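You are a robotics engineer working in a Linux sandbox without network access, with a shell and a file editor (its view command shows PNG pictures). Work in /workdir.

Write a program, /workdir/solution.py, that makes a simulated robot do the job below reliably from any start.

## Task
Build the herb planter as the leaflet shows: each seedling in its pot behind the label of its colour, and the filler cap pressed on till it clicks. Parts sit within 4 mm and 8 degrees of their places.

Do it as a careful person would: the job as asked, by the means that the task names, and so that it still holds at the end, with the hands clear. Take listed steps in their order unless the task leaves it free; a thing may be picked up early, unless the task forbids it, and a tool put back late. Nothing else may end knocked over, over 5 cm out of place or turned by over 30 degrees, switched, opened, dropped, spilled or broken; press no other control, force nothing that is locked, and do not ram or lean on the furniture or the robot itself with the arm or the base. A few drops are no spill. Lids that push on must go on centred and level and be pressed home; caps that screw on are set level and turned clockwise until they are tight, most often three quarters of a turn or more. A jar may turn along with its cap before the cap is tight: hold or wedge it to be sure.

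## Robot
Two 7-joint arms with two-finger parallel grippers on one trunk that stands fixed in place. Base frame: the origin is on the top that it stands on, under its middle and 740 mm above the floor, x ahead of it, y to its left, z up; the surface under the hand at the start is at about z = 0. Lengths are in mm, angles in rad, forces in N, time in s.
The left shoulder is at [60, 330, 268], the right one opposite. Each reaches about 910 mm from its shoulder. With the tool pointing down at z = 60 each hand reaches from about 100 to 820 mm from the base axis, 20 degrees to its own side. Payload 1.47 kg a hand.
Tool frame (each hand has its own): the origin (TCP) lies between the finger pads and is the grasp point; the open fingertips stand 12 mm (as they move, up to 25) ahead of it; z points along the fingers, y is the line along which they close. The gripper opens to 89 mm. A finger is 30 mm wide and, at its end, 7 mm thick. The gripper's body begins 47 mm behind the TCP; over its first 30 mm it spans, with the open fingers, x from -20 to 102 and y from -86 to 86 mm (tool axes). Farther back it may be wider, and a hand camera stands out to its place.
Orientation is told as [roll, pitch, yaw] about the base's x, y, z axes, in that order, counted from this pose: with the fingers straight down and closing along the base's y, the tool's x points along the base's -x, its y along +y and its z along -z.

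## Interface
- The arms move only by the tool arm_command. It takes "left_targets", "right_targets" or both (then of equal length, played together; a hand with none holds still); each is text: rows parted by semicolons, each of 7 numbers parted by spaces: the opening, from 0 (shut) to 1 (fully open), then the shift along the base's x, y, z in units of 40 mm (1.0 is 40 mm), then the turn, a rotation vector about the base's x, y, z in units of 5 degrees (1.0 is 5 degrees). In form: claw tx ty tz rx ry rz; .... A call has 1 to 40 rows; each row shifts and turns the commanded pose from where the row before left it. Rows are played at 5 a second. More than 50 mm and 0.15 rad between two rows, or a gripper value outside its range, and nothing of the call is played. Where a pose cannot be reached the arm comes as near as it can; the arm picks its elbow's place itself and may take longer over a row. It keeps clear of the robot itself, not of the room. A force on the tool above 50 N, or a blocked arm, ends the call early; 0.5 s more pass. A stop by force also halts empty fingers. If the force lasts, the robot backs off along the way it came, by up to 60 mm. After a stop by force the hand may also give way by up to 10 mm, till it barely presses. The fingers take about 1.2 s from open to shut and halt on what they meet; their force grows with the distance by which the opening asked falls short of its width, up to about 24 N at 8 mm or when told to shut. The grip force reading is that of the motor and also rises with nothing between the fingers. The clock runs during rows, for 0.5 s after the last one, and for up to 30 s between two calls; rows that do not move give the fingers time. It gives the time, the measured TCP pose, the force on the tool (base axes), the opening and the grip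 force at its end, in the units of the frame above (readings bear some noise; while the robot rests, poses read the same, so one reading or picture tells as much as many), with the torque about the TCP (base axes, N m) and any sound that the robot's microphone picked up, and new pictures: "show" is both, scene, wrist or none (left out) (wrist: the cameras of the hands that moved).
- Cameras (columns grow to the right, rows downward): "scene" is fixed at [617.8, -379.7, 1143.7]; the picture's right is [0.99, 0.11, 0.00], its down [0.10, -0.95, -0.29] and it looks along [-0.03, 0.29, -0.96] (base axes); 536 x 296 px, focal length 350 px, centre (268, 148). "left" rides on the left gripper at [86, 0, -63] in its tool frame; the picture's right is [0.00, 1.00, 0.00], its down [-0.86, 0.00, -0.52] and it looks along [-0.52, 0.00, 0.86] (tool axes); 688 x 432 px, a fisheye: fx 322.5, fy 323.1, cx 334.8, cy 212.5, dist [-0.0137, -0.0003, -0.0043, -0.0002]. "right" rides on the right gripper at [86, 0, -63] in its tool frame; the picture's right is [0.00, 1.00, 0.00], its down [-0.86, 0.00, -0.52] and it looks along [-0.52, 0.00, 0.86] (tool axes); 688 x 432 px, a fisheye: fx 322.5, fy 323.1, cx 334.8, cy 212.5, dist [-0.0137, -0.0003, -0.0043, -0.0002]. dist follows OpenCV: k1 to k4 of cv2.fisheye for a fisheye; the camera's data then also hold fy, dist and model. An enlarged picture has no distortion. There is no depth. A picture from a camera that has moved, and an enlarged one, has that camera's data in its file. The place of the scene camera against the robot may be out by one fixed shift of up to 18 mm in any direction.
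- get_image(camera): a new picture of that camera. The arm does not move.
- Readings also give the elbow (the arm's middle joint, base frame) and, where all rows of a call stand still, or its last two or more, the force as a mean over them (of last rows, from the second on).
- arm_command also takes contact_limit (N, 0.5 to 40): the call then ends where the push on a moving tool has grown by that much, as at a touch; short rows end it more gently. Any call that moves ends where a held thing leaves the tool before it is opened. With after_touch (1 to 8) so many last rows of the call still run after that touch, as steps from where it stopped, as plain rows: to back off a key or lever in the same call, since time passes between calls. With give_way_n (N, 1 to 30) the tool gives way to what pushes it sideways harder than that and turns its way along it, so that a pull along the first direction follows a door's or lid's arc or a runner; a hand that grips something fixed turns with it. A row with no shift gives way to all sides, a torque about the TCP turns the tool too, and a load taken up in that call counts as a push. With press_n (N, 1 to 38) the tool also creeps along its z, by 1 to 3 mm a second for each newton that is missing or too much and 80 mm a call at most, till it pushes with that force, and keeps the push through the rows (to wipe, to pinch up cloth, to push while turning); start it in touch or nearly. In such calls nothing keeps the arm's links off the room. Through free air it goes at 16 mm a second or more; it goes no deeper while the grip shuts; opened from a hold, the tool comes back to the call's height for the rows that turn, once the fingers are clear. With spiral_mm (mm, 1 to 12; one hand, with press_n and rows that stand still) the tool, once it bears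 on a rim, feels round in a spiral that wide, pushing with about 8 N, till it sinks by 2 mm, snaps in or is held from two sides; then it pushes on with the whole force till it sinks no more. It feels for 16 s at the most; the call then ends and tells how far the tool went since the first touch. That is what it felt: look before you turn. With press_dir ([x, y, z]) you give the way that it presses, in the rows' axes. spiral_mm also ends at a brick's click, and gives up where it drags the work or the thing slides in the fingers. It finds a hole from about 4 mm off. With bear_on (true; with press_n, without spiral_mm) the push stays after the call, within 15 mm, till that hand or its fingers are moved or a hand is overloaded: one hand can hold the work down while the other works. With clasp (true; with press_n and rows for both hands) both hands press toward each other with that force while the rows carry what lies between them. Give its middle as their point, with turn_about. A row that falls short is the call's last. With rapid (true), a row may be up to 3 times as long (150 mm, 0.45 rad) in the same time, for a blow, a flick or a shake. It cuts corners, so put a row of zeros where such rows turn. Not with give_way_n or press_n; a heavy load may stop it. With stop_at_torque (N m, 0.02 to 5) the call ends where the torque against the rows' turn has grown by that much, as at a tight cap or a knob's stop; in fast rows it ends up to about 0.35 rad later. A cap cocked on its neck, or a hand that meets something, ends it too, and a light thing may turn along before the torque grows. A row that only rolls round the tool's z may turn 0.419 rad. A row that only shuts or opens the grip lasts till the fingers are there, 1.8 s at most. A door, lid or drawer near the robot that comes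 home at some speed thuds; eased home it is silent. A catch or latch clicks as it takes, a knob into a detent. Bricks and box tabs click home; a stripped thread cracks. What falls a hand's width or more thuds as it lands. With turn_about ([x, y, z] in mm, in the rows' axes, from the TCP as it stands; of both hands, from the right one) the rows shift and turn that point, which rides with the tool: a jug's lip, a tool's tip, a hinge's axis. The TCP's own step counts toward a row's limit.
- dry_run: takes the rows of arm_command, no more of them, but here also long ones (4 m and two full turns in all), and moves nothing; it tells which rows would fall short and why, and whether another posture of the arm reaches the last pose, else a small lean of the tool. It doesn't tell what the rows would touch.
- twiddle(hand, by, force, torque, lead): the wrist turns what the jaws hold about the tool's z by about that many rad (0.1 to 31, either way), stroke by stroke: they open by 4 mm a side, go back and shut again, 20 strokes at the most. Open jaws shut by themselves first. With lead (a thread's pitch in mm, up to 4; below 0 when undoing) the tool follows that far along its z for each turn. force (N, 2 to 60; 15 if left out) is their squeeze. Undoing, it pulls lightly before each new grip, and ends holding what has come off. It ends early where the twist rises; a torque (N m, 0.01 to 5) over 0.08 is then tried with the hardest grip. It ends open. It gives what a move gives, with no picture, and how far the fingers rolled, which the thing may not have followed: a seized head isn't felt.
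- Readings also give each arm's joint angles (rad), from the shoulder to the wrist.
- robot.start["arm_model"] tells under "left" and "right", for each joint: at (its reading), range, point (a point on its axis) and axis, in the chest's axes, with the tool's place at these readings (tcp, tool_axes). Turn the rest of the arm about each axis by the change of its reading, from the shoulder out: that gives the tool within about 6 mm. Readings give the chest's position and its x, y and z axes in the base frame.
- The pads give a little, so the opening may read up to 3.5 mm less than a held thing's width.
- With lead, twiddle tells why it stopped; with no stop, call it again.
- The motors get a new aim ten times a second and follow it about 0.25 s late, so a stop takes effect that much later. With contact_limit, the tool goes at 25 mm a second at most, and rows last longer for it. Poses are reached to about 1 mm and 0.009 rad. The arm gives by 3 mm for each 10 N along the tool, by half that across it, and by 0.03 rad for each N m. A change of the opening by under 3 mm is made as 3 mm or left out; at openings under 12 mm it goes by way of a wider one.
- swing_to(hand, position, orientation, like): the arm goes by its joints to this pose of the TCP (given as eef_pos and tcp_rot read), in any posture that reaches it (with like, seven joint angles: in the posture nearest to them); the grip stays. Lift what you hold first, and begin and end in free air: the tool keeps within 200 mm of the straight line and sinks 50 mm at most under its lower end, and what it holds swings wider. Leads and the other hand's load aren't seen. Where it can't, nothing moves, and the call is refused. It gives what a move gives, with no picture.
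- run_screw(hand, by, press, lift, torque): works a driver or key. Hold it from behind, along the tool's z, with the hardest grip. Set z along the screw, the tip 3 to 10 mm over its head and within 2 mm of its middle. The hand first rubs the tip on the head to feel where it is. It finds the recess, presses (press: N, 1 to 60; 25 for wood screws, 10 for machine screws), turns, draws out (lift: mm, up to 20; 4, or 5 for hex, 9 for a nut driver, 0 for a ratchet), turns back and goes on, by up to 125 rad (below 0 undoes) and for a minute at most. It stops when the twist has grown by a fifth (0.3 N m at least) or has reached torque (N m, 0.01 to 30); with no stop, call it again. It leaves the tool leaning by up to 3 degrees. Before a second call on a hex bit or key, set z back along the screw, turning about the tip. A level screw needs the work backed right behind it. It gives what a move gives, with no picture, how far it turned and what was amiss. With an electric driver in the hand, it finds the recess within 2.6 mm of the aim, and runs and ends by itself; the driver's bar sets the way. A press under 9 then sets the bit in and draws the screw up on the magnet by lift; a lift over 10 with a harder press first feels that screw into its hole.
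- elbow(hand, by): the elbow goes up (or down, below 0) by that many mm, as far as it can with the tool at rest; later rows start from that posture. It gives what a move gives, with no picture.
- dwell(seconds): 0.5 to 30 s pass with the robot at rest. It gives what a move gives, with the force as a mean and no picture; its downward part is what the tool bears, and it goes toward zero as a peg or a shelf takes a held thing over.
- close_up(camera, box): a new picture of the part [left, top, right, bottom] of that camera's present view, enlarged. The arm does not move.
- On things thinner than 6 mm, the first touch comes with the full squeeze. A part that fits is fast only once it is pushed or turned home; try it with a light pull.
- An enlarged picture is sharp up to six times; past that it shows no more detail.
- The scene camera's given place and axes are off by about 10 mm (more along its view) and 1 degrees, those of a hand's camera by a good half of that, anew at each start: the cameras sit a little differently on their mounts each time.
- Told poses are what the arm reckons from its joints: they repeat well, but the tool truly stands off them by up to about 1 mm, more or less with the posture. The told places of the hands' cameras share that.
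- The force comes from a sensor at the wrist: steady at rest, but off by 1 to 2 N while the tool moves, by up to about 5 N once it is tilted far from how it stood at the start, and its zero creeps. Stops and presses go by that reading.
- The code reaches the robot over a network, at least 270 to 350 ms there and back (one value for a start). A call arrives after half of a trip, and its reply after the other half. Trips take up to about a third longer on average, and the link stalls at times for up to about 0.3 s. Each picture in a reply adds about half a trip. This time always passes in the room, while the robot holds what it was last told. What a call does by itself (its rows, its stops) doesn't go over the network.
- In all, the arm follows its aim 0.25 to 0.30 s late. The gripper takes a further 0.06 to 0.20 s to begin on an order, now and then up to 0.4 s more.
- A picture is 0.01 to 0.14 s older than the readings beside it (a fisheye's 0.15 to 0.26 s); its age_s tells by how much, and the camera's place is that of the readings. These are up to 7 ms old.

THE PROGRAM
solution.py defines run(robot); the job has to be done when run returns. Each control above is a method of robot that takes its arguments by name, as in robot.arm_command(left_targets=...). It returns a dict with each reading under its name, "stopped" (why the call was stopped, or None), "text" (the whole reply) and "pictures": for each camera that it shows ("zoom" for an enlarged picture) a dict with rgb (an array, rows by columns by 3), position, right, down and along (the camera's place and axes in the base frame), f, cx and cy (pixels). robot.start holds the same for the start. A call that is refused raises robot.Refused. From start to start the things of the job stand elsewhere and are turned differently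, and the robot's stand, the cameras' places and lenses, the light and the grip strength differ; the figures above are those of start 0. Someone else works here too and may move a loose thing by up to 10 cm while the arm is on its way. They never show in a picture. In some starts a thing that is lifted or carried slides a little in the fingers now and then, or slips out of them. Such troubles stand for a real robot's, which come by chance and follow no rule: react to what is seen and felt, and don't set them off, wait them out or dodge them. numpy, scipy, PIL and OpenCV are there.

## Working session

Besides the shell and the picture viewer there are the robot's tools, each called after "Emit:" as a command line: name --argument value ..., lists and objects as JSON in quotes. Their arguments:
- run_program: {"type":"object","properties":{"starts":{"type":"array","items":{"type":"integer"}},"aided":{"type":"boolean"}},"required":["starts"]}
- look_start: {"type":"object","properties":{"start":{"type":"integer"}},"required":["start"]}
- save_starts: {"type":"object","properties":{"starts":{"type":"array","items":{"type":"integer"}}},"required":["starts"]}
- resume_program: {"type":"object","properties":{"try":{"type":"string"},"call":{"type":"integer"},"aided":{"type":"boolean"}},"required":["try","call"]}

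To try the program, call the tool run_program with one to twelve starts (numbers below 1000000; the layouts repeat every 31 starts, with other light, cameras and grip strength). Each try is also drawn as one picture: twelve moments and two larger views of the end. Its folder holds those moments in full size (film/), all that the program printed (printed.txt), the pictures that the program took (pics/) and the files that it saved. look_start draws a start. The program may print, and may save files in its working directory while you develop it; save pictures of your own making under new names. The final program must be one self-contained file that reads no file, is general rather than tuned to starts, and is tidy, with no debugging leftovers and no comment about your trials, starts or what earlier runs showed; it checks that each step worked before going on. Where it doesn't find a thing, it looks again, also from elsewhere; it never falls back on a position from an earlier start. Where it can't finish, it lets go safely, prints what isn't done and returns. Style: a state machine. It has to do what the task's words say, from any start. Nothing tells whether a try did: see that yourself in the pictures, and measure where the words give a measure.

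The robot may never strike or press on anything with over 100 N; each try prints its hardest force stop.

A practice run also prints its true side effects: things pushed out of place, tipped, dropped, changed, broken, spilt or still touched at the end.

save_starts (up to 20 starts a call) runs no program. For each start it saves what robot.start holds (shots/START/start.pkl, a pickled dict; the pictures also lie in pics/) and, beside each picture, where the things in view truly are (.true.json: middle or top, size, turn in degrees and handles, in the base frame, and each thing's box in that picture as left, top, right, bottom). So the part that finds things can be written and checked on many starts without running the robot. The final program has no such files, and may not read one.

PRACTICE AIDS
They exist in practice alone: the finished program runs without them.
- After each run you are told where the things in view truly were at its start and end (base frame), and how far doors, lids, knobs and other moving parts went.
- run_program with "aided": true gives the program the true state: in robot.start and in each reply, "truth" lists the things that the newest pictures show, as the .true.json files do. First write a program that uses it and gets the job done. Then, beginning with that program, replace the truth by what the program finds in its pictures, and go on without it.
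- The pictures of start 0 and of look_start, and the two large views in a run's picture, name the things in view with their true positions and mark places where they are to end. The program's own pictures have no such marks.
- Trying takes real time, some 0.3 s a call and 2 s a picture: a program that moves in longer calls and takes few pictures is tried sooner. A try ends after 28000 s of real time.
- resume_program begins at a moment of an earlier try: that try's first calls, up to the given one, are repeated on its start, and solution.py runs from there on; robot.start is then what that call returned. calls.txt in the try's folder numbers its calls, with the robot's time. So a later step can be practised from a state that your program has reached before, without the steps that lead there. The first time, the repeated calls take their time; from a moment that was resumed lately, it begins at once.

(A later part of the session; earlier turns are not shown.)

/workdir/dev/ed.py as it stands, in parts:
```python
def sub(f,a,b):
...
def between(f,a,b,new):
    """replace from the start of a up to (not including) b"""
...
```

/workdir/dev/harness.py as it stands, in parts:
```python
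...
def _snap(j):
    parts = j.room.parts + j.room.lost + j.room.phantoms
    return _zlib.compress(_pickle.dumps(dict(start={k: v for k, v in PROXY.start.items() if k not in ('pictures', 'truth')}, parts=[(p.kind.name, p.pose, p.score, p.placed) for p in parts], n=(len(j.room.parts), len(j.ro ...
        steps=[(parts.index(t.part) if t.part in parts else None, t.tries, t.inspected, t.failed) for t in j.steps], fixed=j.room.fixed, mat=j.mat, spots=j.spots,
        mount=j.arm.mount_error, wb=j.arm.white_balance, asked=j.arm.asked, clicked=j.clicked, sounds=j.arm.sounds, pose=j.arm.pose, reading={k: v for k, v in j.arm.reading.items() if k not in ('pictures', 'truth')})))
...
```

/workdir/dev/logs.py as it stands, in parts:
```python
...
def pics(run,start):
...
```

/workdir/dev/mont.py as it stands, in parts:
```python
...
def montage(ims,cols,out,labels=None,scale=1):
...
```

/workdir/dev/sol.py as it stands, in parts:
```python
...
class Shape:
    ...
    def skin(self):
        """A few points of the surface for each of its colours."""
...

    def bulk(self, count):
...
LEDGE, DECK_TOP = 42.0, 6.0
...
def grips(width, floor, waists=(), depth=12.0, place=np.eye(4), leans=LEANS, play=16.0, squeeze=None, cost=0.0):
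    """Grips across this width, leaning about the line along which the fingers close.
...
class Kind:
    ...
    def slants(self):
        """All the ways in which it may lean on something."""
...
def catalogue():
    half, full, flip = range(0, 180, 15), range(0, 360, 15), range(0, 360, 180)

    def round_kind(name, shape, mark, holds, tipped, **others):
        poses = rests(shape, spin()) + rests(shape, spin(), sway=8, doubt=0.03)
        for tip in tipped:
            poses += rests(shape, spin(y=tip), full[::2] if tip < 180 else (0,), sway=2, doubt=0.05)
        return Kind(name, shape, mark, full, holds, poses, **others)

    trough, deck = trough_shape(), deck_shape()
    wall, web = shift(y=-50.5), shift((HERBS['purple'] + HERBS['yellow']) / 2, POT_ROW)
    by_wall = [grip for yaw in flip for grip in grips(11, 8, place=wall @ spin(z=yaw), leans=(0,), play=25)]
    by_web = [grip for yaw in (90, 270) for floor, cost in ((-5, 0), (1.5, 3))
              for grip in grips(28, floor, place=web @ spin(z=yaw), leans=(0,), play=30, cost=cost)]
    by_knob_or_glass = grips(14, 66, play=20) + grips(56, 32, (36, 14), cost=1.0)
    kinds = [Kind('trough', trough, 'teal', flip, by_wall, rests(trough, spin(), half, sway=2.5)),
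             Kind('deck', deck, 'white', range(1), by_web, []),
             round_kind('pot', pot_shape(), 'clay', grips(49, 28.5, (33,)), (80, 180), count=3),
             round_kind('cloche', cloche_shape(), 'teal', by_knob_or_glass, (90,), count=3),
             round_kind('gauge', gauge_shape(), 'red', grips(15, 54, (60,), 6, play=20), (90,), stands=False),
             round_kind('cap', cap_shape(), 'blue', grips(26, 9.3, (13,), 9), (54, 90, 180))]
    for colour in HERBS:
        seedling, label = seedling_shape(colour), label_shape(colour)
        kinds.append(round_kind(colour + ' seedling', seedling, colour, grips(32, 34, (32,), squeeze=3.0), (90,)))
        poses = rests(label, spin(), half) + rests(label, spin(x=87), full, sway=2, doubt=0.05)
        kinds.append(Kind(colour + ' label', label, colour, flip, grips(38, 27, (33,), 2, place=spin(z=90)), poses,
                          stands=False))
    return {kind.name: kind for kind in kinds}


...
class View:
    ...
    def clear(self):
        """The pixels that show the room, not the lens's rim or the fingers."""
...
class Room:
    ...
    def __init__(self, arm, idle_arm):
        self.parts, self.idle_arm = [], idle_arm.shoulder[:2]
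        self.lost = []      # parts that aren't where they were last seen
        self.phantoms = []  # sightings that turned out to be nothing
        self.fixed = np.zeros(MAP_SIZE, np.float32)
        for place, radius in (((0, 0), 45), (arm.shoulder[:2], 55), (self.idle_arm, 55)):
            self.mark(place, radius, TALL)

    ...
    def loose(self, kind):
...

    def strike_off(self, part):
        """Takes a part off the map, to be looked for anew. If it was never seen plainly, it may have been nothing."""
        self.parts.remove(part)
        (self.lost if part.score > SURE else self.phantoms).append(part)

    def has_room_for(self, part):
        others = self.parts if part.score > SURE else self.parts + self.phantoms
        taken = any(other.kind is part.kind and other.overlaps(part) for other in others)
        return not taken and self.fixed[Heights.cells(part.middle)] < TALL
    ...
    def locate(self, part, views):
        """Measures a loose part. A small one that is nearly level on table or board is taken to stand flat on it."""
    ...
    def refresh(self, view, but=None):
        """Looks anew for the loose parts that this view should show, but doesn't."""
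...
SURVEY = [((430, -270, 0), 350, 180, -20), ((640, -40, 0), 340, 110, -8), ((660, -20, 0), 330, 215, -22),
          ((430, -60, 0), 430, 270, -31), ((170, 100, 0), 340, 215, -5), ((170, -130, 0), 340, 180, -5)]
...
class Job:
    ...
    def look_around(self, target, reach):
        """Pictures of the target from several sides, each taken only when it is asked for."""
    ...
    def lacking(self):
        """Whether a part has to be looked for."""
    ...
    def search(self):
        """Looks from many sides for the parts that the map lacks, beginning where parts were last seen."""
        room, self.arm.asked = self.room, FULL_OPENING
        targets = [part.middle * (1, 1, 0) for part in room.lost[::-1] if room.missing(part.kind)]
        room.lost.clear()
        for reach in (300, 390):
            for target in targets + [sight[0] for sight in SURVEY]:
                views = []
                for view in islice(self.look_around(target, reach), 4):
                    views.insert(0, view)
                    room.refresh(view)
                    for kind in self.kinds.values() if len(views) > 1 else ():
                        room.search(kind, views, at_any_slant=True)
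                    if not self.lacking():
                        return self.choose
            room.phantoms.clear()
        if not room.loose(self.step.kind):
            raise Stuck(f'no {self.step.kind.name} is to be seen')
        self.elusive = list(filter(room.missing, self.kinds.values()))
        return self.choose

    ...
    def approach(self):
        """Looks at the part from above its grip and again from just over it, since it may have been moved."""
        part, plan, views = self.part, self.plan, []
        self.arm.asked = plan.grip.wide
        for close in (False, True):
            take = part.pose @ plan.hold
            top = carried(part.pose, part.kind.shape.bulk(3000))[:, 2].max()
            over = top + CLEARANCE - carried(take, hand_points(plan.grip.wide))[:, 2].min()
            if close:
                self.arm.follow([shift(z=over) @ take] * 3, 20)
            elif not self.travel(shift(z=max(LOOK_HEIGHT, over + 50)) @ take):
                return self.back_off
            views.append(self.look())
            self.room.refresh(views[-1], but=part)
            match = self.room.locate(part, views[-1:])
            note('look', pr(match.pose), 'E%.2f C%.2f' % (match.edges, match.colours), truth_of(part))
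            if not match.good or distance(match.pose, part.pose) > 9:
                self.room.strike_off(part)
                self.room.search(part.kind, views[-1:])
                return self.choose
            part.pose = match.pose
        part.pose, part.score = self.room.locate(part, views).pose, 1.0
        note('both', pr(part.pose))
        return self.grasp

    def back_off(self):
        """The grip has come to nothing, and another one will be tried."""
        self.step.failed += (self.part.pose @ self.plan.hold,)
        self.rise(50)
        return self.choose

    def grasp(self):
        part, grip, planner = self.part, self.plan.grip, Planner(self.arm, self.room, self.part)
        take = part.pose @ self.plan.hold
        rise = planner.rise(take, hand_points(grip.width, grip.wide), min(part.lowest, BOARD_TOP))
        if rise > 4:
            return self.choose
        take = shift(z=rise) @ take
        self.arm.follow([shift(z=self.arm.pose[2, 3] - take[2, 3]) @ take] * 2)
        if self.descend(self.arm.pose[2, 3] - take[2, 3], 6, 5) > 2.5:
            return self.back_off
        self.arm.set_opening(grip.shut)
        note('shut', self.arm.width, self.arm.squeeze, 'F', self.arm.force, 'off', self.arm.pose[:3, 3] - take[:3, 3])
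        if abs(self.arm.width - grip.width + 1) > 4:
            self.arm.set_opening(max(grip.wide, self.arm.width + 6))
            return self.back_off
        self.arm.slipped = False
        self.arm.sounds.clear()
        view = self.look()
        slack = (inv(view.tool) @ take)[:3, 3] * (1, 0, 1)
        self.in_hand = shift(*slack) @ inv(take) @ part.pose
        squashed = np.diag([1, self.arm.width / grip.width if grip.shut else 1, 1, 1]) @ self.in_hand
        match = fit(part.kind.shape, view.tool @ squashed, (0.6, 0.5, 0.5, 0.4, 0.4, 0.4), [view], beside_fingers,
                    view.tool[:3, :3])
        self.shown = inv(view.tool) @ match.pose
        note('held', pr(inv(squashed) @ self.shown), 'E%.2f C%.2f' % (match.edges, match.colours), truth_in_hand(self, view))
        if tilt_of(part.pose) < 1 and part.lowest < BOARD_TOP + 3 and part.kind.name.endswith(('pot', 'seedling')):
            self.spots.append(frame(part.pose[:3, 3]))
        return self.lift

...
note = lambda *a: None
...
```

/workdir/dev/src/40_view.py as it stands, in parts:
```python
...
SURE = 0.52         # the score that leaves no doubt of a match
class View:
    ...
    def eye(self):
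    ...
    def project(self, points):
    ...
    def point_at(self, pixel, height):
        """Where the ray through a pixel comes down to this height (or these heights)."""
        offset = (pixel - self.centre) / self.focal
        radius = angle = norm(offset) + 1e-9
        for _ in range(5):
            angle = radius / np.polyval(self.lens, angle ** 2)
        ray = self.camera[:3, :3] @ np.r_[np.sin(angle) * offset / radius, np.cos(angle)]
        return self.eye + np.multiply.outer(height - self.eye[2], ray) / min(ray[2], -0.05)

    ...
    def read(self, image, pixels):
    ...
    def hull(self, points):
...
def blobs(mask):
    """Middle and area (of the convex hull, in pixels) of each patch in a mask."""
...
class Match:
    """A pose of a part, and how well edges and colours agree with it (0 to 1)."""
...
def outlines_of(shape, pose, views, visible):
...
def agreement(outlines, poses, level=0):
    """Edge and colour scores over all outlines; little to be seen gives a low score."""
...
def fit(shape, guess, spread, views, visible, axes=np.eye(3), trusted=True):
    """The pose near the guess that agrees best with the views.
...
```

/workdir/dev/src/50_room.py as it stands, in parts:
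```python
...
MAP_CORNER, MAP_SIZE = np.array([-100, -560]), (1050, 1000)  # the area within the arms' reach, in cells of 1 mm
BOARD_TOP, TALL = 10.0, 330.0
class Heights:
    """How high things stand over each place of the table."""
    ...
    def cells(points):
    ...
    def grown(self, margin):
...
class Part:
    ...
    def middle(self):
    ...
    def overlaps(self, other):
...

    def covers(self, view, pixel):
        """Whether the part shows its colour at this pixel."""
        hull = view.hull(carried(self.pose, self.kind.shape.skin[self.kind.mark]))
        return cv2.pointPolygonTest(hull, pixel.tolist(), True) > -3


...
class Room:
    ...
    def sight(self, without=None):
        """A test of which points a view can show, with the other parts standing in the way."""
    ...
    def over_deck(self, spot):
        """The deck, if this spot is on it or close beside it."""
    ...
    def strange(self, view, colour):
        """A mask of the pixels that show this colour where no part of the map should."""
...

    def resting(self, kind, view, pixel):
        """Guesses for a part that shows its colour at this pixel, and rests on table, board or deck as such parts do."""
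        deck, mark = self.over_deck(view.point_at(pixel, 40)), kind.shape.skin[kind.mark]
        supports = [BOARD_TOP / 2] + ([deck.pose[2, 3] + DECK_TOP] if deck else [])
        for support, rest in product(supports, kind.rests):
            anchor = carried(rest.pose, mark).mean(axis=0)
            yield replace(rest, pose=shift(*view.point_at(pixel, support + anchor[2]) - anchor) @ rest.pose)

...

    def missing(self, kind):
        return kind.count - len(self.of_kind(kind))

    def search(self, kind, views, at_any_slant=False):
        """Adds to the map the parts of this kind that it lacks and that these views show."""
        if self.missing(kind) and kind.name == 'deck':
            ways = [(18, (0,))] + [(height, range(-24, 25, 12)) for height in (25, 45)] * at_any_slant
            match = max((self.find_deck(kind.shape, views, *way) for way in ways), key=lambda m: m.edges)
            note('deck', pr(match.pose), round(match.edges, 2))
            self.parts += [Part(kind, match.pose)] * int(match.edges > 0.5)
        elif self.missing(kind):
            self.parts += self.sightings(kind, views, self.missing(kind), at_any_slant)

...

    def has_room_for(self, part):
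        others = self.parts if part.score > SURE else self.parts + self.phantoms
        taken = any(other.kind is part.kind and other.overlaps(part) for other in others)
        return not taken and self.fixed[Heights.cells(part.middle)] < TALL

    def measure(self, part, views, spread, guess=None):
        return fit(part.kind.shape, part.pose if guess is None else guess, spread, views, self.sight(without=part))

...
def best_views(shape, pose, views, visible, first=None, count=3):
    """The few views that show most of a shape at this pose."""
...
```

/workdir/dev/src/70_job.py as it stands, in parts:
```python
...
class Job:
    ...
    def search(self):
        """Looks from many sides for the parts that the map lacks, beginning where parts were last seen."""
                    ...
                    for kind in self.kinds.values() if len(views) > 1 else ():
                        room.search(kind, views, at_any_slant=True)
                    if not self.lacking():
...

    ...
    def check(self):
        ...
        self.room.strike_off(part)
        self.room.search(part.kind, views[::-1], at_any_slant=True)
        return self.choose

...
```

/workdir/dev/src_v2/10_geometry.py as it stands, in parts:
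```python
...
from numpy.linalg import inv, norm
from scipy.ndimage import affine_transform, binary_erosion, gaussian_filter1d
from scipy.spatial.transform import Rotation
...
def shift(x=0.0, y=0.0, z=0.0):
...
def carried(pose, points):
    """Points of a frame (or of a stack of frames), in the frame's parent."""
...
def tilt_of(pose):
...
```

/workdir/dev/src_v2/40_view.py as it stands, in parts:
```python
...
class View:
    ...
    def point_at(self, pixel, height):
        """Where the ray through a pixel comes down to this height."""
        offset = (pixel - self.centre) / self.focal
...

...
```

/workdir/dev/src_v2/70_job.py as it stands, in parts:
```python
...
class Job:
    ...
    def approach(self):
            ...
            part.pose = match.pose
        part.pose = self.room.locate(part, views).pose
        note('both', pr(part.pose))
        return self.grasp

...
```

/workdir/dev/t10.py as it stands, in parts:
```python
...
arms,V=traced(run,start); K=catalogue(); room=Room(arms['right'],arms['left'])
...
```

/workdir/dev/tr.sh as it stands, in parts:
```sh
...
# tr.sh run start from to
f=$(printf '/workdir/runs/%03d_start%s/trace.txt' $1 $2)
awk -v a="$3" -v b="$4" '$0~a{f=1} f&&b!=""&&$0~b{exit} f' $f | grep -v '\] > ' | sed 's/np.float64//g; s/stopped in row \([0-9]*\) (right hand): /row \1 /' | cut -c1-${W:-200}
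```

View /tmp/m1.png

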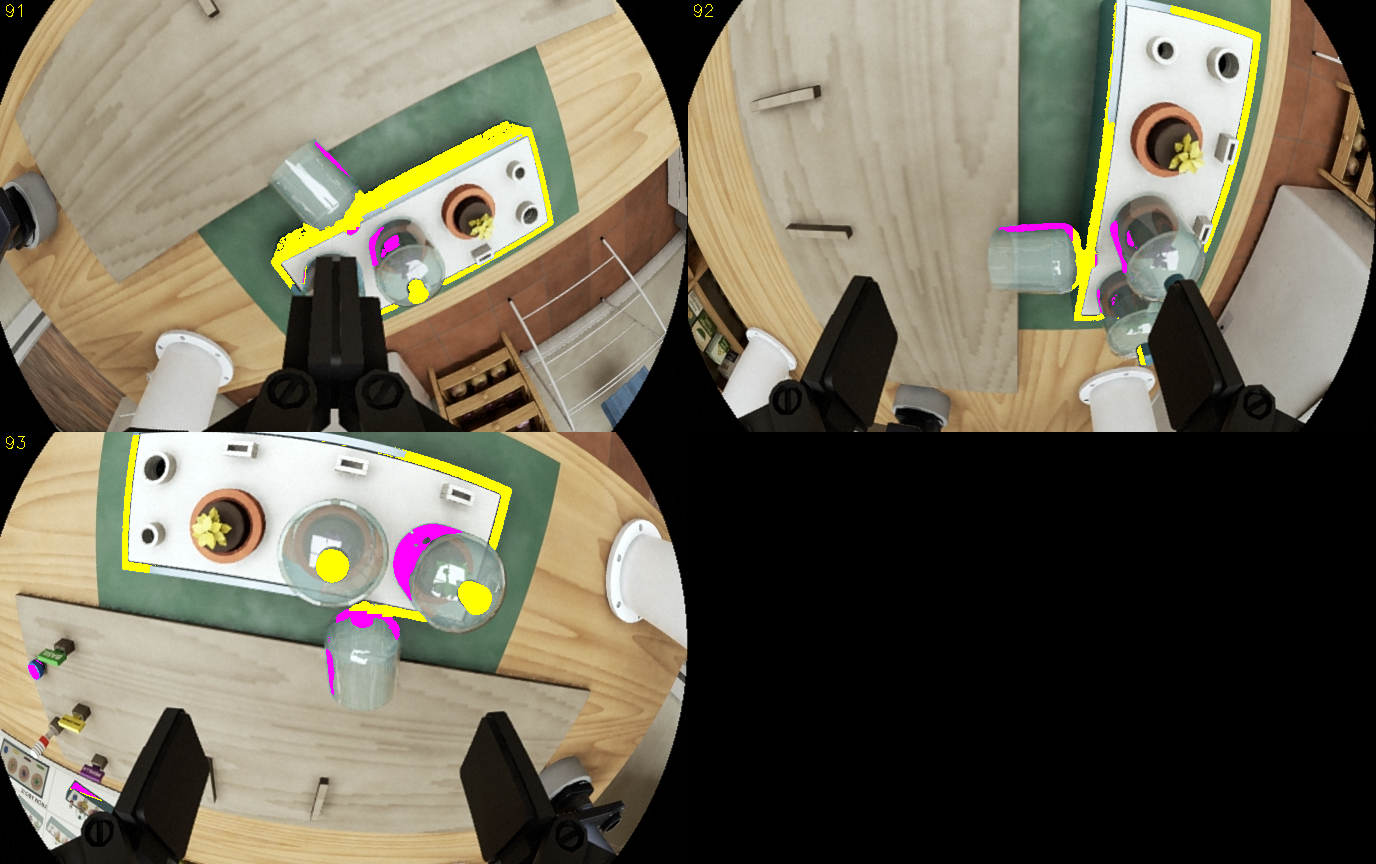

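```bash
cd /workdir/dev && python3 - <<'E'
from ed import *
f='50_room.py'
between(f,"    def resting(self, kind, view, pixel):","    def missing(self, kind):",'''    def resting(self, kind, view, pixel, area):
        """Guesses for a part that shows as this patch of its colour, and rests flat on table, board or deck."""
        deck, mark = self.over_deck(view.point_at(pixel, 40)), kind.shape.skin[kind.mark]
        supports = [BOARD_TOP / 2] + ([deck.pose[2, 3] + DECK_TOP] if deck else [])
        for support, rest in product(supports, kind.rests):
            anchor = carried(rest.pose, mark).mean(axis=0)
            pose = shift(*view.point_at(pixel, support + anchor[2]) - anchor) @ rest.pose
            if 0.2 < area / (cv2.contourArea(view.hull(carried(pose, mark))) + 1) < 2.0:
                yield replace(rest, pose=pose)

    def leaning(self, kind, views, around, cell=3):
        """For the places in free space where the views agree best on the kind's colour: guesses at all slants."""
        grid = np.moveaxis(np.mgrid[-150:150:cell, -150:150:cell, 1:140:cell], 0, -1) + around * (1, 1, 0)
        heights, visible, mark = self.heights(), self.sight(), kind.shape.skin[kind.mark]
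        shown = np.array([view.read(view.colours[kind.mark], view.project(grid)) for view in views])
        likely = ((shown > 0.5).sum(axis=0) > 1) & (heights.grown(2).gaps(grid) > 1)
        votes, size = np.zeros(likely.shape), np.ptp(mark, axis=0).max()
        votes[likely] = sum(visible(view, grid[likely]) * (s[likely] - 0.6) for view, s in zip(views, shown))
        votes = gaussian_filter(np.maximum(votes, 0), size / cell / 4, mode='constant')
        for _ in range(4):
            if votes.max() > 0.03:
                place = grid.reshape(-1, 3)[votes.argmax()]
                note('patch', kind.name, place, round(votes.max(), 2))
                votes[norm(grid - place, axis=-1) < size] = 0
                guesses = [replace(rest, pose=shift(*place - carried(rest.pose, mark).mean(axis=0)) @ rest.pose)
                           for rest in kind.slants]
                yield [guess for guess in guesses if Part(kind, guess.pose).may_rest_on(heights)]

    @staticmethod
    def identify(kind, guesses, sifting, views, visible):
        """The part that fits best, beginning at these guesses. They are first sifted in a few of the views."""
        sifted, best = [], Match(np.eye(4))
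        for guess in guesses:
            edges, colours = agreement(outlines_of(kind.shape, guess.pose, sifting, in_the_open), guess.pose, 1)
            sifted.append((edges + colours / 2 - 3 * guess.doubt, guess))
        for rank, (promise, guess) in enumerate(sorted(sifted, key=lambda entry: -entry[0])[:2 + 2 * len(sifting)]):
            if promise < 0.08 or (rank >= len(sifting) and best.score < 0.2):
                break
            seen_in = best_views(kind.shape, guess.pose, views, visible, sifting[0])
            match = fit(kind.shape, guess.pose, guess.spread, seen_in, visible, trusted=False)
            best = max(best, replace(match, doubt=guess.doubt), key=lambda m: m.score)
        return Part(kind, best.pose, best.score) if best.telling else None

    def sightings(self, kind, views, wanted, around=None):
        """The parts of this kind that these views show and the map lacks; round a given spot, also leaning ones."""
        visible, heights, found = self.sight(), self.heights(), []

        def sure(score):
            return [part for part in found if part.score > score]

        def consider(guesses, sifting):
            part = self.identify(kind, guesses, sifting, views, visible)
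            if part and self.has_room_for(part, heights) and not any(map(part.overlaps, sure(part.score))):
                found[:] = [other for other in found if not other.overlaps(part)] + [part]

        for view in views:
            for pixel, area in blobs(self.strange(view, kind.mark)):
                spot = view.point_at(pixel, 30)[:2] - MAP_CORNER
                within = (spot > 90).all() and (spot < np.array(MAP_SIZE) - 50).all()
                if within and len(sure(SURE)) < wanted and not any(part.covers(view, pixel) for part in sure(SURE)):
                    consider(self.resting(kind, view, pixel, area), [view])
        for guesses in () if around is None else self.leaning(kind, views, around):
            if len(sure(SURE + 0.05)) < wanted:
                consider(guesses, views[:3])
        note('search', kind.name, wanted, len(views), [(p.middle.round(), round(tilt_of(p.pose)), round(p.score, 2)) for p in found])
        return sorted(found, key=lambda part: -part.score)[:wanted]

''')
sub(f,"def search(self, kind, views, at_any_slant=False):","def search(self, kind, views, around=None):")
sub(f,"""for height in (25, 45)] * at_any_slant""","""for height in (25, 45) if around is not None]""")
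sub(f,"self.missing(kind), at_any_slant)","self.missing(kind), around)")
between(f,"    def has_room_for(self, part):","    def measure(self",'''    def has_room_for(self, part, heights):
        """Whether a part may truly be where it seems to be."""
        others = self.parts if part.score > SURE else self.parts + self.phantoms
        taken = any(other.kind is part.kind and other.overlaps(part) for other in others)
        plausible = part.score > SURE or part.may_rest_on(heights)
        return plausible and not taken and self.fixed[Heights.cells(part.middle)] < TALL

''')
sub(f,"""    def covers(self, view, pixel):""","""    def may_rest_on(self, heights):
        \"\"\"Whether the part neither hangs in the air nor is sunk into other things.\"\"\"
        gaps = heights.gaps(carried(self.pose, self.kind.shape.bulk(300)))
        return gaps.min() < 30 and (gaps < -7).mean() < 0.2

    def covers(self, view, pixel):""")
sub('10_geometry.py',"binary_erosion, gaussian_filter1d","binary_erosion, gaussian_filter, gaussian_filter1d")
sub('40_view.py','''        """Where the ray through a pixel comes down to this height (or these heights)."""''','''        """Where the ray through a pixel comes down to this height."""''')
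sub('40_view.py',"np.multiply.outer(height - self.eye[2], ray)","(height - self.eye[2]) * ray")
f='70_job.py'
sub(f,"room.search(kind, views, at_any_slant=True)","room.search(kind, views, np.array(target))")
sub(f,"self.room.search(part.kind, views[::-1], at_any_slant=True)","self.room.search(part.kind, views[::-1], part.middle)")
E
./mk.sh; cat > t11.py <<'E'
from t10 import *
for idx in ([92,91],[93,92,91],[93,92]):
    t0=time.time(); f=room.sightings(K['cloche'],[V[i] for i in idx],1,np.array([440,-230,0])); print(idx,time.time()-t0)
E
python3 t11.py
```

```text
patch cloche [ 383 -221   61] 0.76
patch cloche [ 383 -218   76] 0.61
patch cloche [ 368 -221   58] 0.6
patch cloche [ 353 -221   55] 0.58
search cloche 1 2 [(array([ 373., -194.,   48.]), 73, np.float64(0.47))]
[92, 91] 6.256606817245483
patch cloche [ 380 -221   58] 1.11
patch cloche [ 386 -218   46] 0.71
patch cloche [ 359 -221   58] 0.69
patch cloche [ 386 -224   70] 0.48
search cloche 1 3 [(array([ 372., -194.,   47.]), 74, np.float64(0.48))]
[93, 92, 91] 12.779711246490479
patch cloche [ 380 -221   58] 0.75
patch cloche [ 365 -224   55] 0.5
patch cloche [ 380 -218   43] 0.49
patch cloche [ 386 -212   28] 0.46
search cloche 1 2 [(array([ 372., -194.,   47.]), 74, np.float64(0.49))]
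[93, 92] 6.460406064987183
```

```bash
cd /workdir/dev && python3 - <<'E'
from ed import *
f='50_room.py'
between(f,"    def strike_off(self, part):","    def has_room_for",'''    def strike_off(self, part):
        """Takes a part off the map, to be looked for anew. If it was never seen plainly, it may have been nothing."""
        self.parts.remove(part)
        self.lost.append(part)
        if part.score < SURE:
            self.phantoms.append(part)

''')
sub(f,"""        self.lost = []      # parts that aren't where they were last seen
        self.phantoms = []  # sightings that turned out to be nothing""","""        self.lost = []      # parts that were not where the map had them
        self.phantoms = []  # those of them that may never have been there""")
f='70_job.py'
between(f,"        targets = [part.middle * (1, 1, 0) for part in room.lost","        if not room.loose(self.step.kind):",'''        targets = [part.middle * (1, 1, 0) for part in reversed(room.lost) if room.missing(part.kind)][:3]
        for reach, count in ((300, 3), (380, 4)):
            for target in targets + [np.array(sight[0]) for sight in SURVEY]:
                views = list(islice(self.look_around(target, reach), count))
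                for view in views:
                    room.refresh(view)
                for kind in self.kinds.values() if views else ():
                    room.search(kind, views, target)
                if not self.lacking():
                    return self.choose
            room.phantoms.clear()
''')
sub(f,"        part.pose, part.score = self.room.locate(part, views).pose, 1.0\n","        part.pose = self.room.locate(part, views).pose\n")
sub(f,"        self.arm.slipped = False\n","        part.score, self.arm.slipped = 1.0, False\n")
sub(f,'''        """The grip has come to nothing, and another one will be tried."""
        self.step.failed += (self.part.pose @ self.plan.hold,)
''','''        """The grip has come to nothing. Another one will be tried, every other time after a new search."""
        self.step.failed += (self.part.pose @ self.plan.hold,)
        if len(self.step.failed) % 2 == 0:
            self.room.strike_off(self.part)
''')
sub('35_parts.py',"""        kinds.append(round_kind(colour + ' seedling', seedling, colour, grips(32, 34, (32,), squeeze=3.0), (90,)))
""","""        gently = grips(32, 34, (32,), squeeze=3.0) + grips(32, 38, leans=(0,), squeeze=3.0, cost=2.0)
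        kinds.append(round_kind(colour + ' seedling', seedling, colour, gently, (90,)))
""")
E
sed -i "s/parts = j.room.parts + j.room.lost + j.room.phantoms/parts = j.room.parts + j.room.lost + j.room.phantoms/" harness.py
echo "
DROP = 0.55" > /tmp/x_drop.py; ./mk.sh dev /tmp/x_drop.py; python3 -m pyflakes sol.py 2>&1 | head
```

```text
python3.13: No module named pyflakes
```

Emit:
run_program --starts '[0,7]' --aided true

```text
start 0: the program ran to its end; ended at 1520 s after 691 calls; force stops 0; side effects: none; picture: runs/016_start0/film.png
truly, at the start (base frame, mm): glazed trough middle [418.0, -192.0, 33.0], turned 99.0 degrees; planter deck middle [430.0, 41.0, 32.0], turned 0.0 degrees; clay herb pot middle [225.0, 71.0, 30.0], turned 0.0 degrees; sweet basil seedling middle [620.0, -24.0, 44.0], turned 0.0 degrees; sweet basil label middle [692.0, -119.0, 31.0], turned 0.0 degrees; herb cloche middle [148.0, 98.0, 50.0], turned 40.0 degrees; clay herb pot middle [225.0, -24.0, 30.0], turned 0.0 degrees; red perilla seedling middle [620.0, -119.0, 44.0], turned 0.0 degrees; red perilla label middle [692.0, 71.0, 31.0], turned 0.0 degrees; herb cloche middle [115.0, -24.0, 50.0], turned 0.0 degrees; clay herb pot middle [225.0, -119.0, 30.0], turned 0.0 degrees; golden marjoram seedling middle [620.0, 71.0, 44.0], turned 0.0 degrees; golden marjoram label middle [692.0, -24.0, 31.0], turned 0.0 degrees; herb cloche middle [115.0, -119.0, 50.0], turned 0.0 degrees; water gauge middle [765.0, 26.0, 48.0], turned 0.0 degrees; filler cap middle [765.0, -74.0, 20.0], turned 0.0 degrees
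truly, at the end (base frame, mm): glazed trough middle [433.0, -277.0, 25.0], turned 0.0 degrees; planter deck middle [433.0, -277.0, 52.0], turned 0.0 degrees; clay herb pot middle [339.0, -263.0, 42.0], turned 0.0 degrees; sweet basil seedling middle [339.0, -263.0, 60.0], turned 0.0 degrees; sweet basil label middle [396.0, -196.0, 3.0], turned 84.0 degrees; herb cloche middle [338.0, -263.0, 88.0], turned 41.0 degrees; clay herb pot middle [409.0, -263.0, 42.0], turned 0.0 degrees; red perilla seedling middle [408.0, -263.0, 60.0], turned -11.0 degrees; red perilla label middle [692.0, 71.0, 31.0], turned 0.0 degrees; herb cloche middle [479.0, -264.0, 88.0], turned 75.0 degrees; clay herb pot middle [479.0, -263.0, 42.0], turned 0.0 degrees; golden marjoram seedling middle [479.0, -263.0, 60.0], turned -4.0 degrees; golden marjoram label middle [692.0, -24.0, 31.0], turned 0.0 degrees; herb cloche middle [408.0, -263.0, 88.0], turned 1.0 degrees; water gauge middle [765.0, 26.0, 48.0], turned 0.0 degrees; filler cap middle [765.0, -74.0, 20.0], turned 0.0 degrees
Cannot go on: the green label will not go into its place
Not done: green label, purple label, yellow label, gauge, cap, the cap's click
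calls 691 clock 1519.9 cpu 276

start 7: the program ran to its end; ended at 603 s after 279 calls; force stops 0; side effects: none; picture: runs/016_start7/film.png
truly, at the start (base frame, mm): glazed trough middle [398.0, -188.0, 33.0], turned -74.0 degrees; planter deck middle [430.0, 41.0, 32.0], turned 0.0 degrees; clay herb pot middle [225.0, 71.0, 30.0], turned 0.0 degrees; sweet basil seedling middle [620.0, -24.0, 44.0], turned 0.0 degrees; sweet basil label middle [692.0, -119.0, 31.0], turned 0.0 degrees; herb cloche middle [95.0, 155.0, 44.0], turned -78.0 degrees; clay herb pot middle [225.0, -24.0, 30.0], turned 0.0 degrees; red perilla seedling middle [620.0, -119.0, 44.0], turned 0.0 degrees; red perilla label middle [692.0, 71.0, 31.0], turned 0.0 degrees; herb cloche middle [115.0, -24.0, 50.0], turned 0.0 degrees; clay herb pot middle [225.0, -119.0, 30.0], turned 0.0 degrees; golden marjoram seedling middle [620.0, 71.0, 44.0], turned 0.0 degrees; golden marjoram label middle [692.0, -24.0, 31.0], turned 0.0 degrees; herb cloche middle [115.0, -119.0, 50.0], turned 0.0 degrees; water gauge middle [765.0, 26.0, 48.0], turned 0.0 degrees; filler cap middle [717.0, -71.0, 20.0], turned 7.0 degrees
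truly, at the end (base frame, mm): glazed trough middle [436.0, -273.0, 25.0], turned 0.0 degrees; planter deck middle [436.0, -274.0, 52.0], turned 0.0 degrees; clay herb pot middle [411.0, -259.0, 42.0], turned 1.0 degrees; sweet basil seedling middle [496.0, -195.0, 16.0], turned 86.0 degrees; sweet basil label middle [692.0, -119.0, 31.0], turned 0.0 degrees; herb cloche middle [95.0, 155.0, 44.0], turned -78.0 degrees; clay herb pot middle [342.0, -260.0, 42.0], turned 1.0 degrees; red perilla seedling middle [620.0, -119.0, 44.0], turned 0.0 degrees; red perilla label middle [692.0, 71.0, 31.0], turned 0.0 degrees; herb cloche middle [115.0, -24.0, 50.0], turned 0.0 degrees; clay herb pot middle [481.0, -259.0, 42.0], turned 0.0 degrees; golden marjoram seedling middle [620.0, 71.0, 44.0], turned 0.0 degrees; golden marjoram label middle [692.0, -24.0, 31.0], turned 0.0 degrees; herb cloche middle [115.0, -119.0, 50.0], turned 0.0 degrees; water gauge middle [765.0, 26.0, 48.0], turned 0.0 degrees; filler cap middle [717.0, -71.0, 20.0], turned 7.0 degrees
Cannot go on: the green seedling will not go into its place
Not done: green seedling, purple seedling, yellow seedling, cloche, cloche, cloche, green label, purple label, yellow label, gauge, cap, the cap's click
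calls 279 clock 603.0 cpu 126
```

```bash
cd /workdir/dev && cat > sm.sh <<'E'
#!/bin/bash
# sm.sh run start [from call] [to call]: short summary of the unusual events
f=$(printf '/workdir/runs/%03d_start%s/trace.txt' $1 $2)
awk -v a=${3:-0} -v b=${4:-99999} '{n=substr($0,2,4)+0} n>=a&&n<=b' $f | grep -E "INJECTED|SLIPPED|detour|\] plan|\] search|back_off|start_afresh|recover|look_again|Cannot|gone|Traceback|Error|travel|SLID" | sed 's/np.float64//g; s/array//g; s/stopped in row \([0-9]*\) (right hand): /row \1 /; s/  */ /g' | cut -c1-${W:-150}
E
chmod +x sm.sh; ./sm.sh 16 7 50 | tail -42
```

```text
[ 63 150s p18] plan deck [430. 41. 31.] cost 0.2 w 28 take (440.1 55.1 41.1) r(-0.1 0.2 -90.1) leave (446.1 -259.2 60.8) r(-0.3 0.0 -89.9) 4
[ 76 174s p23] planter (435.1 -273.8 -1.2) r(-0.6 0.1 0.1) E0.67 C0.78
[ 78 176s p24] planter (434.5 -273.7 -1.0) r(-0.6 -0.0 0.1) E0.67 C0.83
[ 83 185s p25] planter (434.6 -273.3 -1.1) r(-0.0 0.1 0.2) E0.73 C0.54
[ 84 185s p25] plan pot [225. -24. 29.] cost 0.1 w 49 take (224.8 -23.6 60.6) r(0.2 0.0 -135.0) leave (339.9 -259.7 71.9) r(-0.1 -0.1 -134.7) 156
[ 95 208s p29] INJECTED drop pot [314.0, -207.8, 112.1]
[ 97 211s p29] travel [ 340.47 -259.13 111.4 ] top 114.94958813092167 off 98.99868581061948 the held thing left the tool
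[ 99 213s p30] feel 0.0 22.9 SLIPPED
[ 99 213s p30] > recover
[110 234s p33] search pot 1 3 [(([ 301., -189., 24.]), 14, (0.69))]
[111 234s p33] plan pot [ 301. -189. 24.] cost 1.4 w 49 take (301.3 -193.2 58.8) r(0.0 -5.5 -90.0) leave (339.9 -255.3 75.3) r(-0.1 -20.0 -89.7) 45
[125 259s p38] planter (434.8 -273.3 40.3) r(-0.0 0.1 0.4) E0.77 C0.76
[127 261s p39] planter (434.9 -273.4 40.2) r(0.0 0.2 0.4) E0.77 C0.79
[132 272s p40] planter (435.0 -273.6 40.3) r(0.1 0.2 0.4) E0.79 C0.81
[133 272s p40] plan pot [225. 71. 28.] cost 0.1 w 49 take (224.8 71.2 59.7) r(0.3 0.2 -135.0) leave (410.0 -259.8 71.8) r(-0.2 -0.0 -134.6) 172
[145 296s p45] planter (435.1 -272.9 40.2) r(-0.1 0.2 0.4) E0.76 C0.84
[147 298s p46] planter (435.3 -272.8 40.3) r(-0.2 0.3 0.3) E0.77 C0.84
[152 309s p47] planter (435.1 -272.9 40.2) r(-0.1 0.2 0.4) E0.74 C0.84
[153 309s p47] plan pot [ 225. -118. 30.] cost 0.5 w 49 take (226.9 -116.8 63.9) r(-0.0 -9.9 -135.0) leave (481.7 -256.9 73.4) r(-0.0 -10.2 -134.6) 14
[166 332s p52] planter (435.2 -273.4 40.5) r(-0.1 0.2 0.3) E0.73 C0.78
[168 334s p53] planter (435.3 -273.1 40.6) r(-0.1 0.2 0.3) E0.78 C0.87
[173 345s p54] planter (435.1 -273.2 40.7) r(-0.0 0.2 0.3) E0.78 C0.93
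[174 345s p54] plan green seedling [620. -24. 43.] cost 0.4 w 32 take (619.6 -24.1 67.9) r(-0.2 -0.2 -180.0) leave (340.8 -260.4 83.8) r(0.0 -0.2 -179
[185 367s p58] INJECTED drop green seedling [425.8, -188.5, 127.1]
[187 371s p58] travel [ 340.51 -260.35 134.85] top 134.85332758748785 off 133.0781548314561 the held thing left the tool
[189 372s p59] feel 28.5 0.0 SLIPPED
[189 372s p59] > recover
[200 393s p62] search green seedling 1 3 [(([ 496., -195., 15.]), 92, (0.57))]
[200 393s p62] > start_afresh
[213 428s p65] search green seedling 1 3 [(([ 496., -195., 14.]), 92, (0.59))]
[213 428s p65] > start_afresh
[226 462s p68] search green seedling 1 3 [(([ 496., -195., 14.]), 93, (0.59))]
[226 462s p68] > start_afresh
[239 496s p71] search green seedling 1 3 [(([ 496., -195., 14.]), 92, (0.59))]
[239 496s p71] > start_afresh
[252 530s p74] search green seedling 1 3 [(([ 496., -195., 15.]), 93, (0.59))]
[252 530s p74] > start_afresh
[265 565s p77] search green seedling 1 3 [(([ 496., -195., 15.]), 92, (0.57))]
[265 565s p77] > start_afresh
[278 599s p80] search green seedling 1 3 [(([ 496., -195., 14.]), 92, (0.58))]
[278 599s p80] Cannot go on: the green seedling will not go into its place
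```

```bash
cd /workdir/dev && W=135 ./sm.sh 16 0 50 | grep -v "\] > "| head -75
```

```text
[ 52 126s p15] in hand still E0.24 C0.89 best E0.80 C0.86 (-0.1 -0.5 -1.9) r(0.0 0.2 -0.2) TRUE-est [-0.1 0.5 1.3] tilt 4/4 SLID
[ 63 145s p18] plan deck [429. 41. 32.] cost 0.2 w 28 take (439.0 54.8 42.2) r(-0.1 0.2 -90.0) leave (442.5 -263.5 62.4) r(-0.2 -0.1 -9
[ 76 169s p23] planter (432.3 -278.0 0.5) r(-0.4 0.1 -0.1) E0.66 C0.83
[ 78 172s p24] planter (432.1 -278.2 0.3) r(-0.3 0.1 -0.0) E0.68 C0.83
[ 83 180s p25] planter (432.2 -278.2 0.1) r(-0.2 0.2 -0.1) E0.75 C0.67
[ 84 180s p25] plan pot [224. 70. 30.] cost 0.2 w 49 take (223.9 70.4 61.3) r(0.2 0.3 -135.0) leave (337.8 -264.4 73.5) r(-0.1 0.0 -134
[ 96 205s p30] planter (432.6 -277.6 42.2) r(0.1 0.1 0.2) E0.85 C0.96
[ 98 208s p31] planter (432.6 -277.9 42.2) r(0.0 0.0 0.2) E0.86 C0.96
[103 218s p32] planter (432.7 -277.9 42.0) r(0.1 0.1 0.1) E0.82 C0.93
[104 218s p32] plan pot [216. -23. 25.] cost 0.3 w 49 take (217.0 -23.5 56.0) r(0.0 -1.1 150.0) leave (407.7 -264.0 73.5) r(0.0 -0.2 13
[106 224s p33] search pot 1 1 [(([224., -24., 30.]), 0, (0.81))]
[107 224s p33] plan pot [224. -24. 30.] cost 0.1 w 49 take (224.1 -24.2 61.1) r(0.2 0.1 -135.0) leave (407.7 -264.0 73.5) r(-0.2 -0.0 -
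[120 251s p38] planter (432.4 -277.8 42.0) r(-0.1 0.1 0.2) E0.77 C0.93
[122 253s p39] planter (432.5 -277.8 42.1) r(-0.1 0.1 0.2) E0.78 C0.94
[127 264s p40] planter (432.5 -277.9 41.8) r(-0.1 0.1 0.2) E0.76 C0.94
[128 264s p40] plan pot [ 224. -119. 31.] cost 0.5 w 49 take (225.7 -117.6 64.3) r(0.2 -9.7 -135.0) leave (479.1 -262.1 75.1) r(-0.0 -1
[139 285s p44] INJECTED drop pot [301.5, -161.0, 99.5]
[141 288s p44] travel [ 479.11 -262.05 115.38] top 128.35610586946547 off 213.26005155289454 the held thing left the tool
[143 290s p45] feel 0.0 19.2 SLIPPED
[154 312s p48] search pot 1 3 [(([ 248., -132., 30.]), 0, (0.75))]
[155 312s p48] plan pot [ 248. -132. 30.] cost 0.6 w 49 take (249.3 -130.7 63.8) r(0.3 -9.8 -135.1) leave (479.1 -262.1 75.1) r(-0.0 -1
[169 339s p53] planter (432.9 -277.7 42.2) r(-0.1 0.0 0.3) E0.78 C0.87
[171 341s p54] planter (432.8 -278.1 42.2) r(-0.1 0.0 0.3) E0.80 C0.87
[176 352s p55] planter (432.7 -277.9 41.9) r(-0.1 0.0 0.3) E0.80 C0.93
[177 352s p55] plan green seedling [619. -24. 44.] cost 0.5 w 32 take (618.8 -23.9 68.8) r(-0.2 0.0 -135.0) leave (338.1 -264.4 84.8) r
[189 376s p60] planter (432.7 -277.7 42.1) r(0.2 0.1 0.1) E0.83 C0.91
[191 378s p61] planter (433.0 -277.6 42.1) r(0.2 0.2 0.0) E0.84 C0.92
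[196 390s p62] planter (432.7 -277.9 42.0) r(0.1 0.0 0.2) E0.83 C0.90
[197 390s p62] plan purple seedling [ 619. -119. 44.] cost 0.5 w 32 take (619.0 -119.0 69.2) r(-0.0 -0.1 165.0) leave (407.7 -263.9 84.
[208 412s p66] INJECTED drop purple seedling [502.0, -199.4, 134.6]
[210 415s p66] travel [ 407.91 -263.94 135.2 ] top 135.19587164556384 off 138.85767959685384 the held thing left the tool
[212 417s p67] feel 29.3 0.1 SLIPPED
[223 438s p70] search purple seedling 1 3 [(([ 542., -197., 36.]), 33, (0.61))]
[224 438s p70] detour purple seedling [ 542. -197. 36.] cost 2.6 w 32 take (542.3 -188.5 51.3) r(-0.0 -11.7 -90.0) leave (224.4 -104.0 
[246 477s p77] plan purple seedling [ 224. -121. 44.] cost 1.1 w 32 take (224.5 -119.0 71.0) r(-0.2 -9.0 -90.0) leave (407.7 -261.3 86.
[258 500s p82] planter (432.5 -277.9 42.0) r(0.1 0.1 0.2) E0.75 C0.81
[260 502s p83] planter (433.0 -277.8 42.2) r(0.2 0.1 0.2) E0.76 C0.79
[265 514s p84] planter (432.4 -277.7 41.9) r(0.1 0.0 0.3) E0.74 C0.86
[266 514s p84] plan yellow seedling [619. 71. 44.] cost 1.1 w 32 take (616.5 69.6 71.2) r(-0.1 10.0 -150.0) leave (475.1 -265.0 86.8) r
[277 536s p88] INJECTED drop yellow seedling [594.9, 17.7, 104.8]
[279 539s p88] travel [ 474.61 -265.24 136.32] top 136.323022855909 off 311.69557911875046 the held thing left the tool
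[281 541s p89] feel 28.4 0.0 SLIPPED
[291 564s p92] search yellow seedling 1 3 [(([619., 71., 45.]), 0, (0.78))]
[292 564s p92] plan yellow seedling [619. 71. 45.] cost 1.1 w 32 take (616.9 69.6 72.0) r(0.0 9.9 -150.0) leave (475.1 -265.0 86.8) r(-
[305 592s p97] planter (432.5 -277.6 42.1) r(-0.3 0.0 0.2) E0.80 C0.94
[307 594s p98] planter (432.4 -277.7 42.0) r(-0.2 0.1 0.2) E0.82 C0.97
[312 605s p99] planter (432.5 -277.6 41.6) r(-0.2 0.1 0.2) E0.81 C0.93
[313 605s p99] plan cloche [147. 98. 51.] cost 0.0 w 14 take (147.3 97.8 101.9) r(-0.0 -0.0 -135.0) leave (338.0 -263.8 139.1) r(0.0 -0
[325 631s p104] planter (432.3 -277.6 41.5) r(0.1 0.0 0.3) E0.78 C0.91
[327 634s p105] planter (432.4 -277.8 42.0) r(0.0 0.0 0.2) E0.81 C0.89
[332 644s p106] planter (432.3 -277.9 41.4) r(-0.0 0.0 0.3) E0.77 C0.89
[333 644s p106] plan cloche [115. -24. 51.] cost 0.1 w 14 take (114.8 -23.8 102.2) r(0.1 -0.4 -105.0) leave (407.3 -263.8 138.7) r(-0.0
[345 669s p110] INJECTED drop cloche [385.9, -245.3, 233.8]
[347 672s p110] travel [ 407.45 -263.11 197.69] top 233.52606341435478 off 119.6435832182891 the held thing left the tool
[349 674s p111] feel 0.0 19.5 SLIPPED
[360 697s p114] search cloche 1 3 [(([ 361., -113., 38.]), 88, (0.45))]
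[361 697s p114] plan cloche [ 114. -118. 51.] cost 1.1 w 14 take (115.6 -116.1 104.8) r(-0.4 -9.9 -104.9) leave (407.9 -261.3 140.7) r(
[374 736s p119] planter (432.7 -277.9 41.8) r(0.1 0.2 0.2) E0.69 C0.87
[376 739s p120] planter (432.6 -277.8 42.0) r(0.1 0.1 0.2) E0.70 C0.86
[381 749s p121] planter (432.4 -277.8 41.5) r(0.1 0.2 0.2) E0.68 C0.87
[382 749s p121] plan cloche [ 361. -113. 38.] cost 3.5 w 14 take (405.0 -142.7 51.0) r(0.6 42.5 -33.0) leave (474.8 -253.5 141.1) r(-0.
[393 770s p125] in hand still E0.36 C0.58 best E0.51 C0.93 (0.6 -0.3 -4.8) r(-0.1 7.7 -0.0) TRUE-est [0.9 0.6 0.6] tilt 90/87 SLID
[394 775s p125] INJECTED drop cloche [449.5, -205.5, 183.0]
[396 778s p125] travel [ 471.42 -240.2 202.59] top 222.42283488159524 off 73.03927241276794 the held thing left the tool
[398 780s p126] feel 0.0 19.6 SLIPPED
[409 805s p129] search cloche 1 3 [(([ 442., -192., 46.]), 14, (0.72))]
[410 805s p129] plan cloche [ 442. -192. 46.] cost 0.7 w 14 take (442.6 -201.7 98.7) r(-0.4 3.9 -90.0) leave (477.6 -261.3 140.6) r(-0.
[424 831s p134] planter (432.7 -278.2 41.6) r(0.0 0.2 0.2) E0.66 C0.81
[426 834s p135] planter (432.8 -277.9 41.8) r(0.1 0.2 0.2) E0.68 C0.75
[431 844s p136] planter (432.6 -277.9 41.4) r(0.0 0.2 0.2) E0.67 C0.79
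[432 844s p136] plan green label [ 691. -119. 31.] cost 0.9 w 38 take (691.2 -121.2 63.0) r(-0.1 9.7 -90.0) leave (338.0 -317.8 101.0) 
[444 867s p140] INJECTED drop green label [438.7, -261.6, 194.8]
[446 871s p140] travel [ 337.96 -317.39 128.66] top 194.66295148545197 off 185.99847137284343 the held thing left the tool
[448 873s p141] feel 0.0 19.3 SLIPPED
[459 896s p144] search green label 1 3 [(([ 394., -196., 3.]), 90, (0.53))]
```

```bash
cd /workdir/dev && sed -i 's/\\] plan|/\\] plan |/' sm.sh && W=165 ./sm.sh 16 0 459 | head -14; python3 - <<'E'
from logs import *
a=pics(16,7)[1]; b=pics(16,0)[1]
montage([a[59]['pic']['rgb'],a[60]['pic']['rgb'],b[141]['pic']['rgb'],b[142]['pic']['rgb']],2,'/tmp/m1.png',[59,60,141,142],0.85)
E
```

```text
[459 896s p144] search green label 1 3 [(([ 394., -196., 3.]), 90, (0.53))]
[459 896s p144] > start_afresh
[472 928s p147] search green label 1 3 [(([ 395., -196., 3.]), 90, (0.48))]
[472 928s p147] > start_afresh
[485 962s p150] search green label 1 3 []
[494 988s p153] search green label 1 3 []
[503 1014s p156] search green label 1 3 [(([ 394., -196., 3.]), 90, (0.55))]
[503 1014s p156] > start_afresh
[516 1045s p159] search green label 1 3 []
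[525 1070s p162] search green label 1 3 []
[534 1096s p165] search green label 1 3 []
[543 1122s p168] search green label 1 3 []
[552 1151s p171] search green label 1 3 [(([ 394., -196., 4.]), 90, (0.62))]
[552 1151s p171] > start_afresh
```

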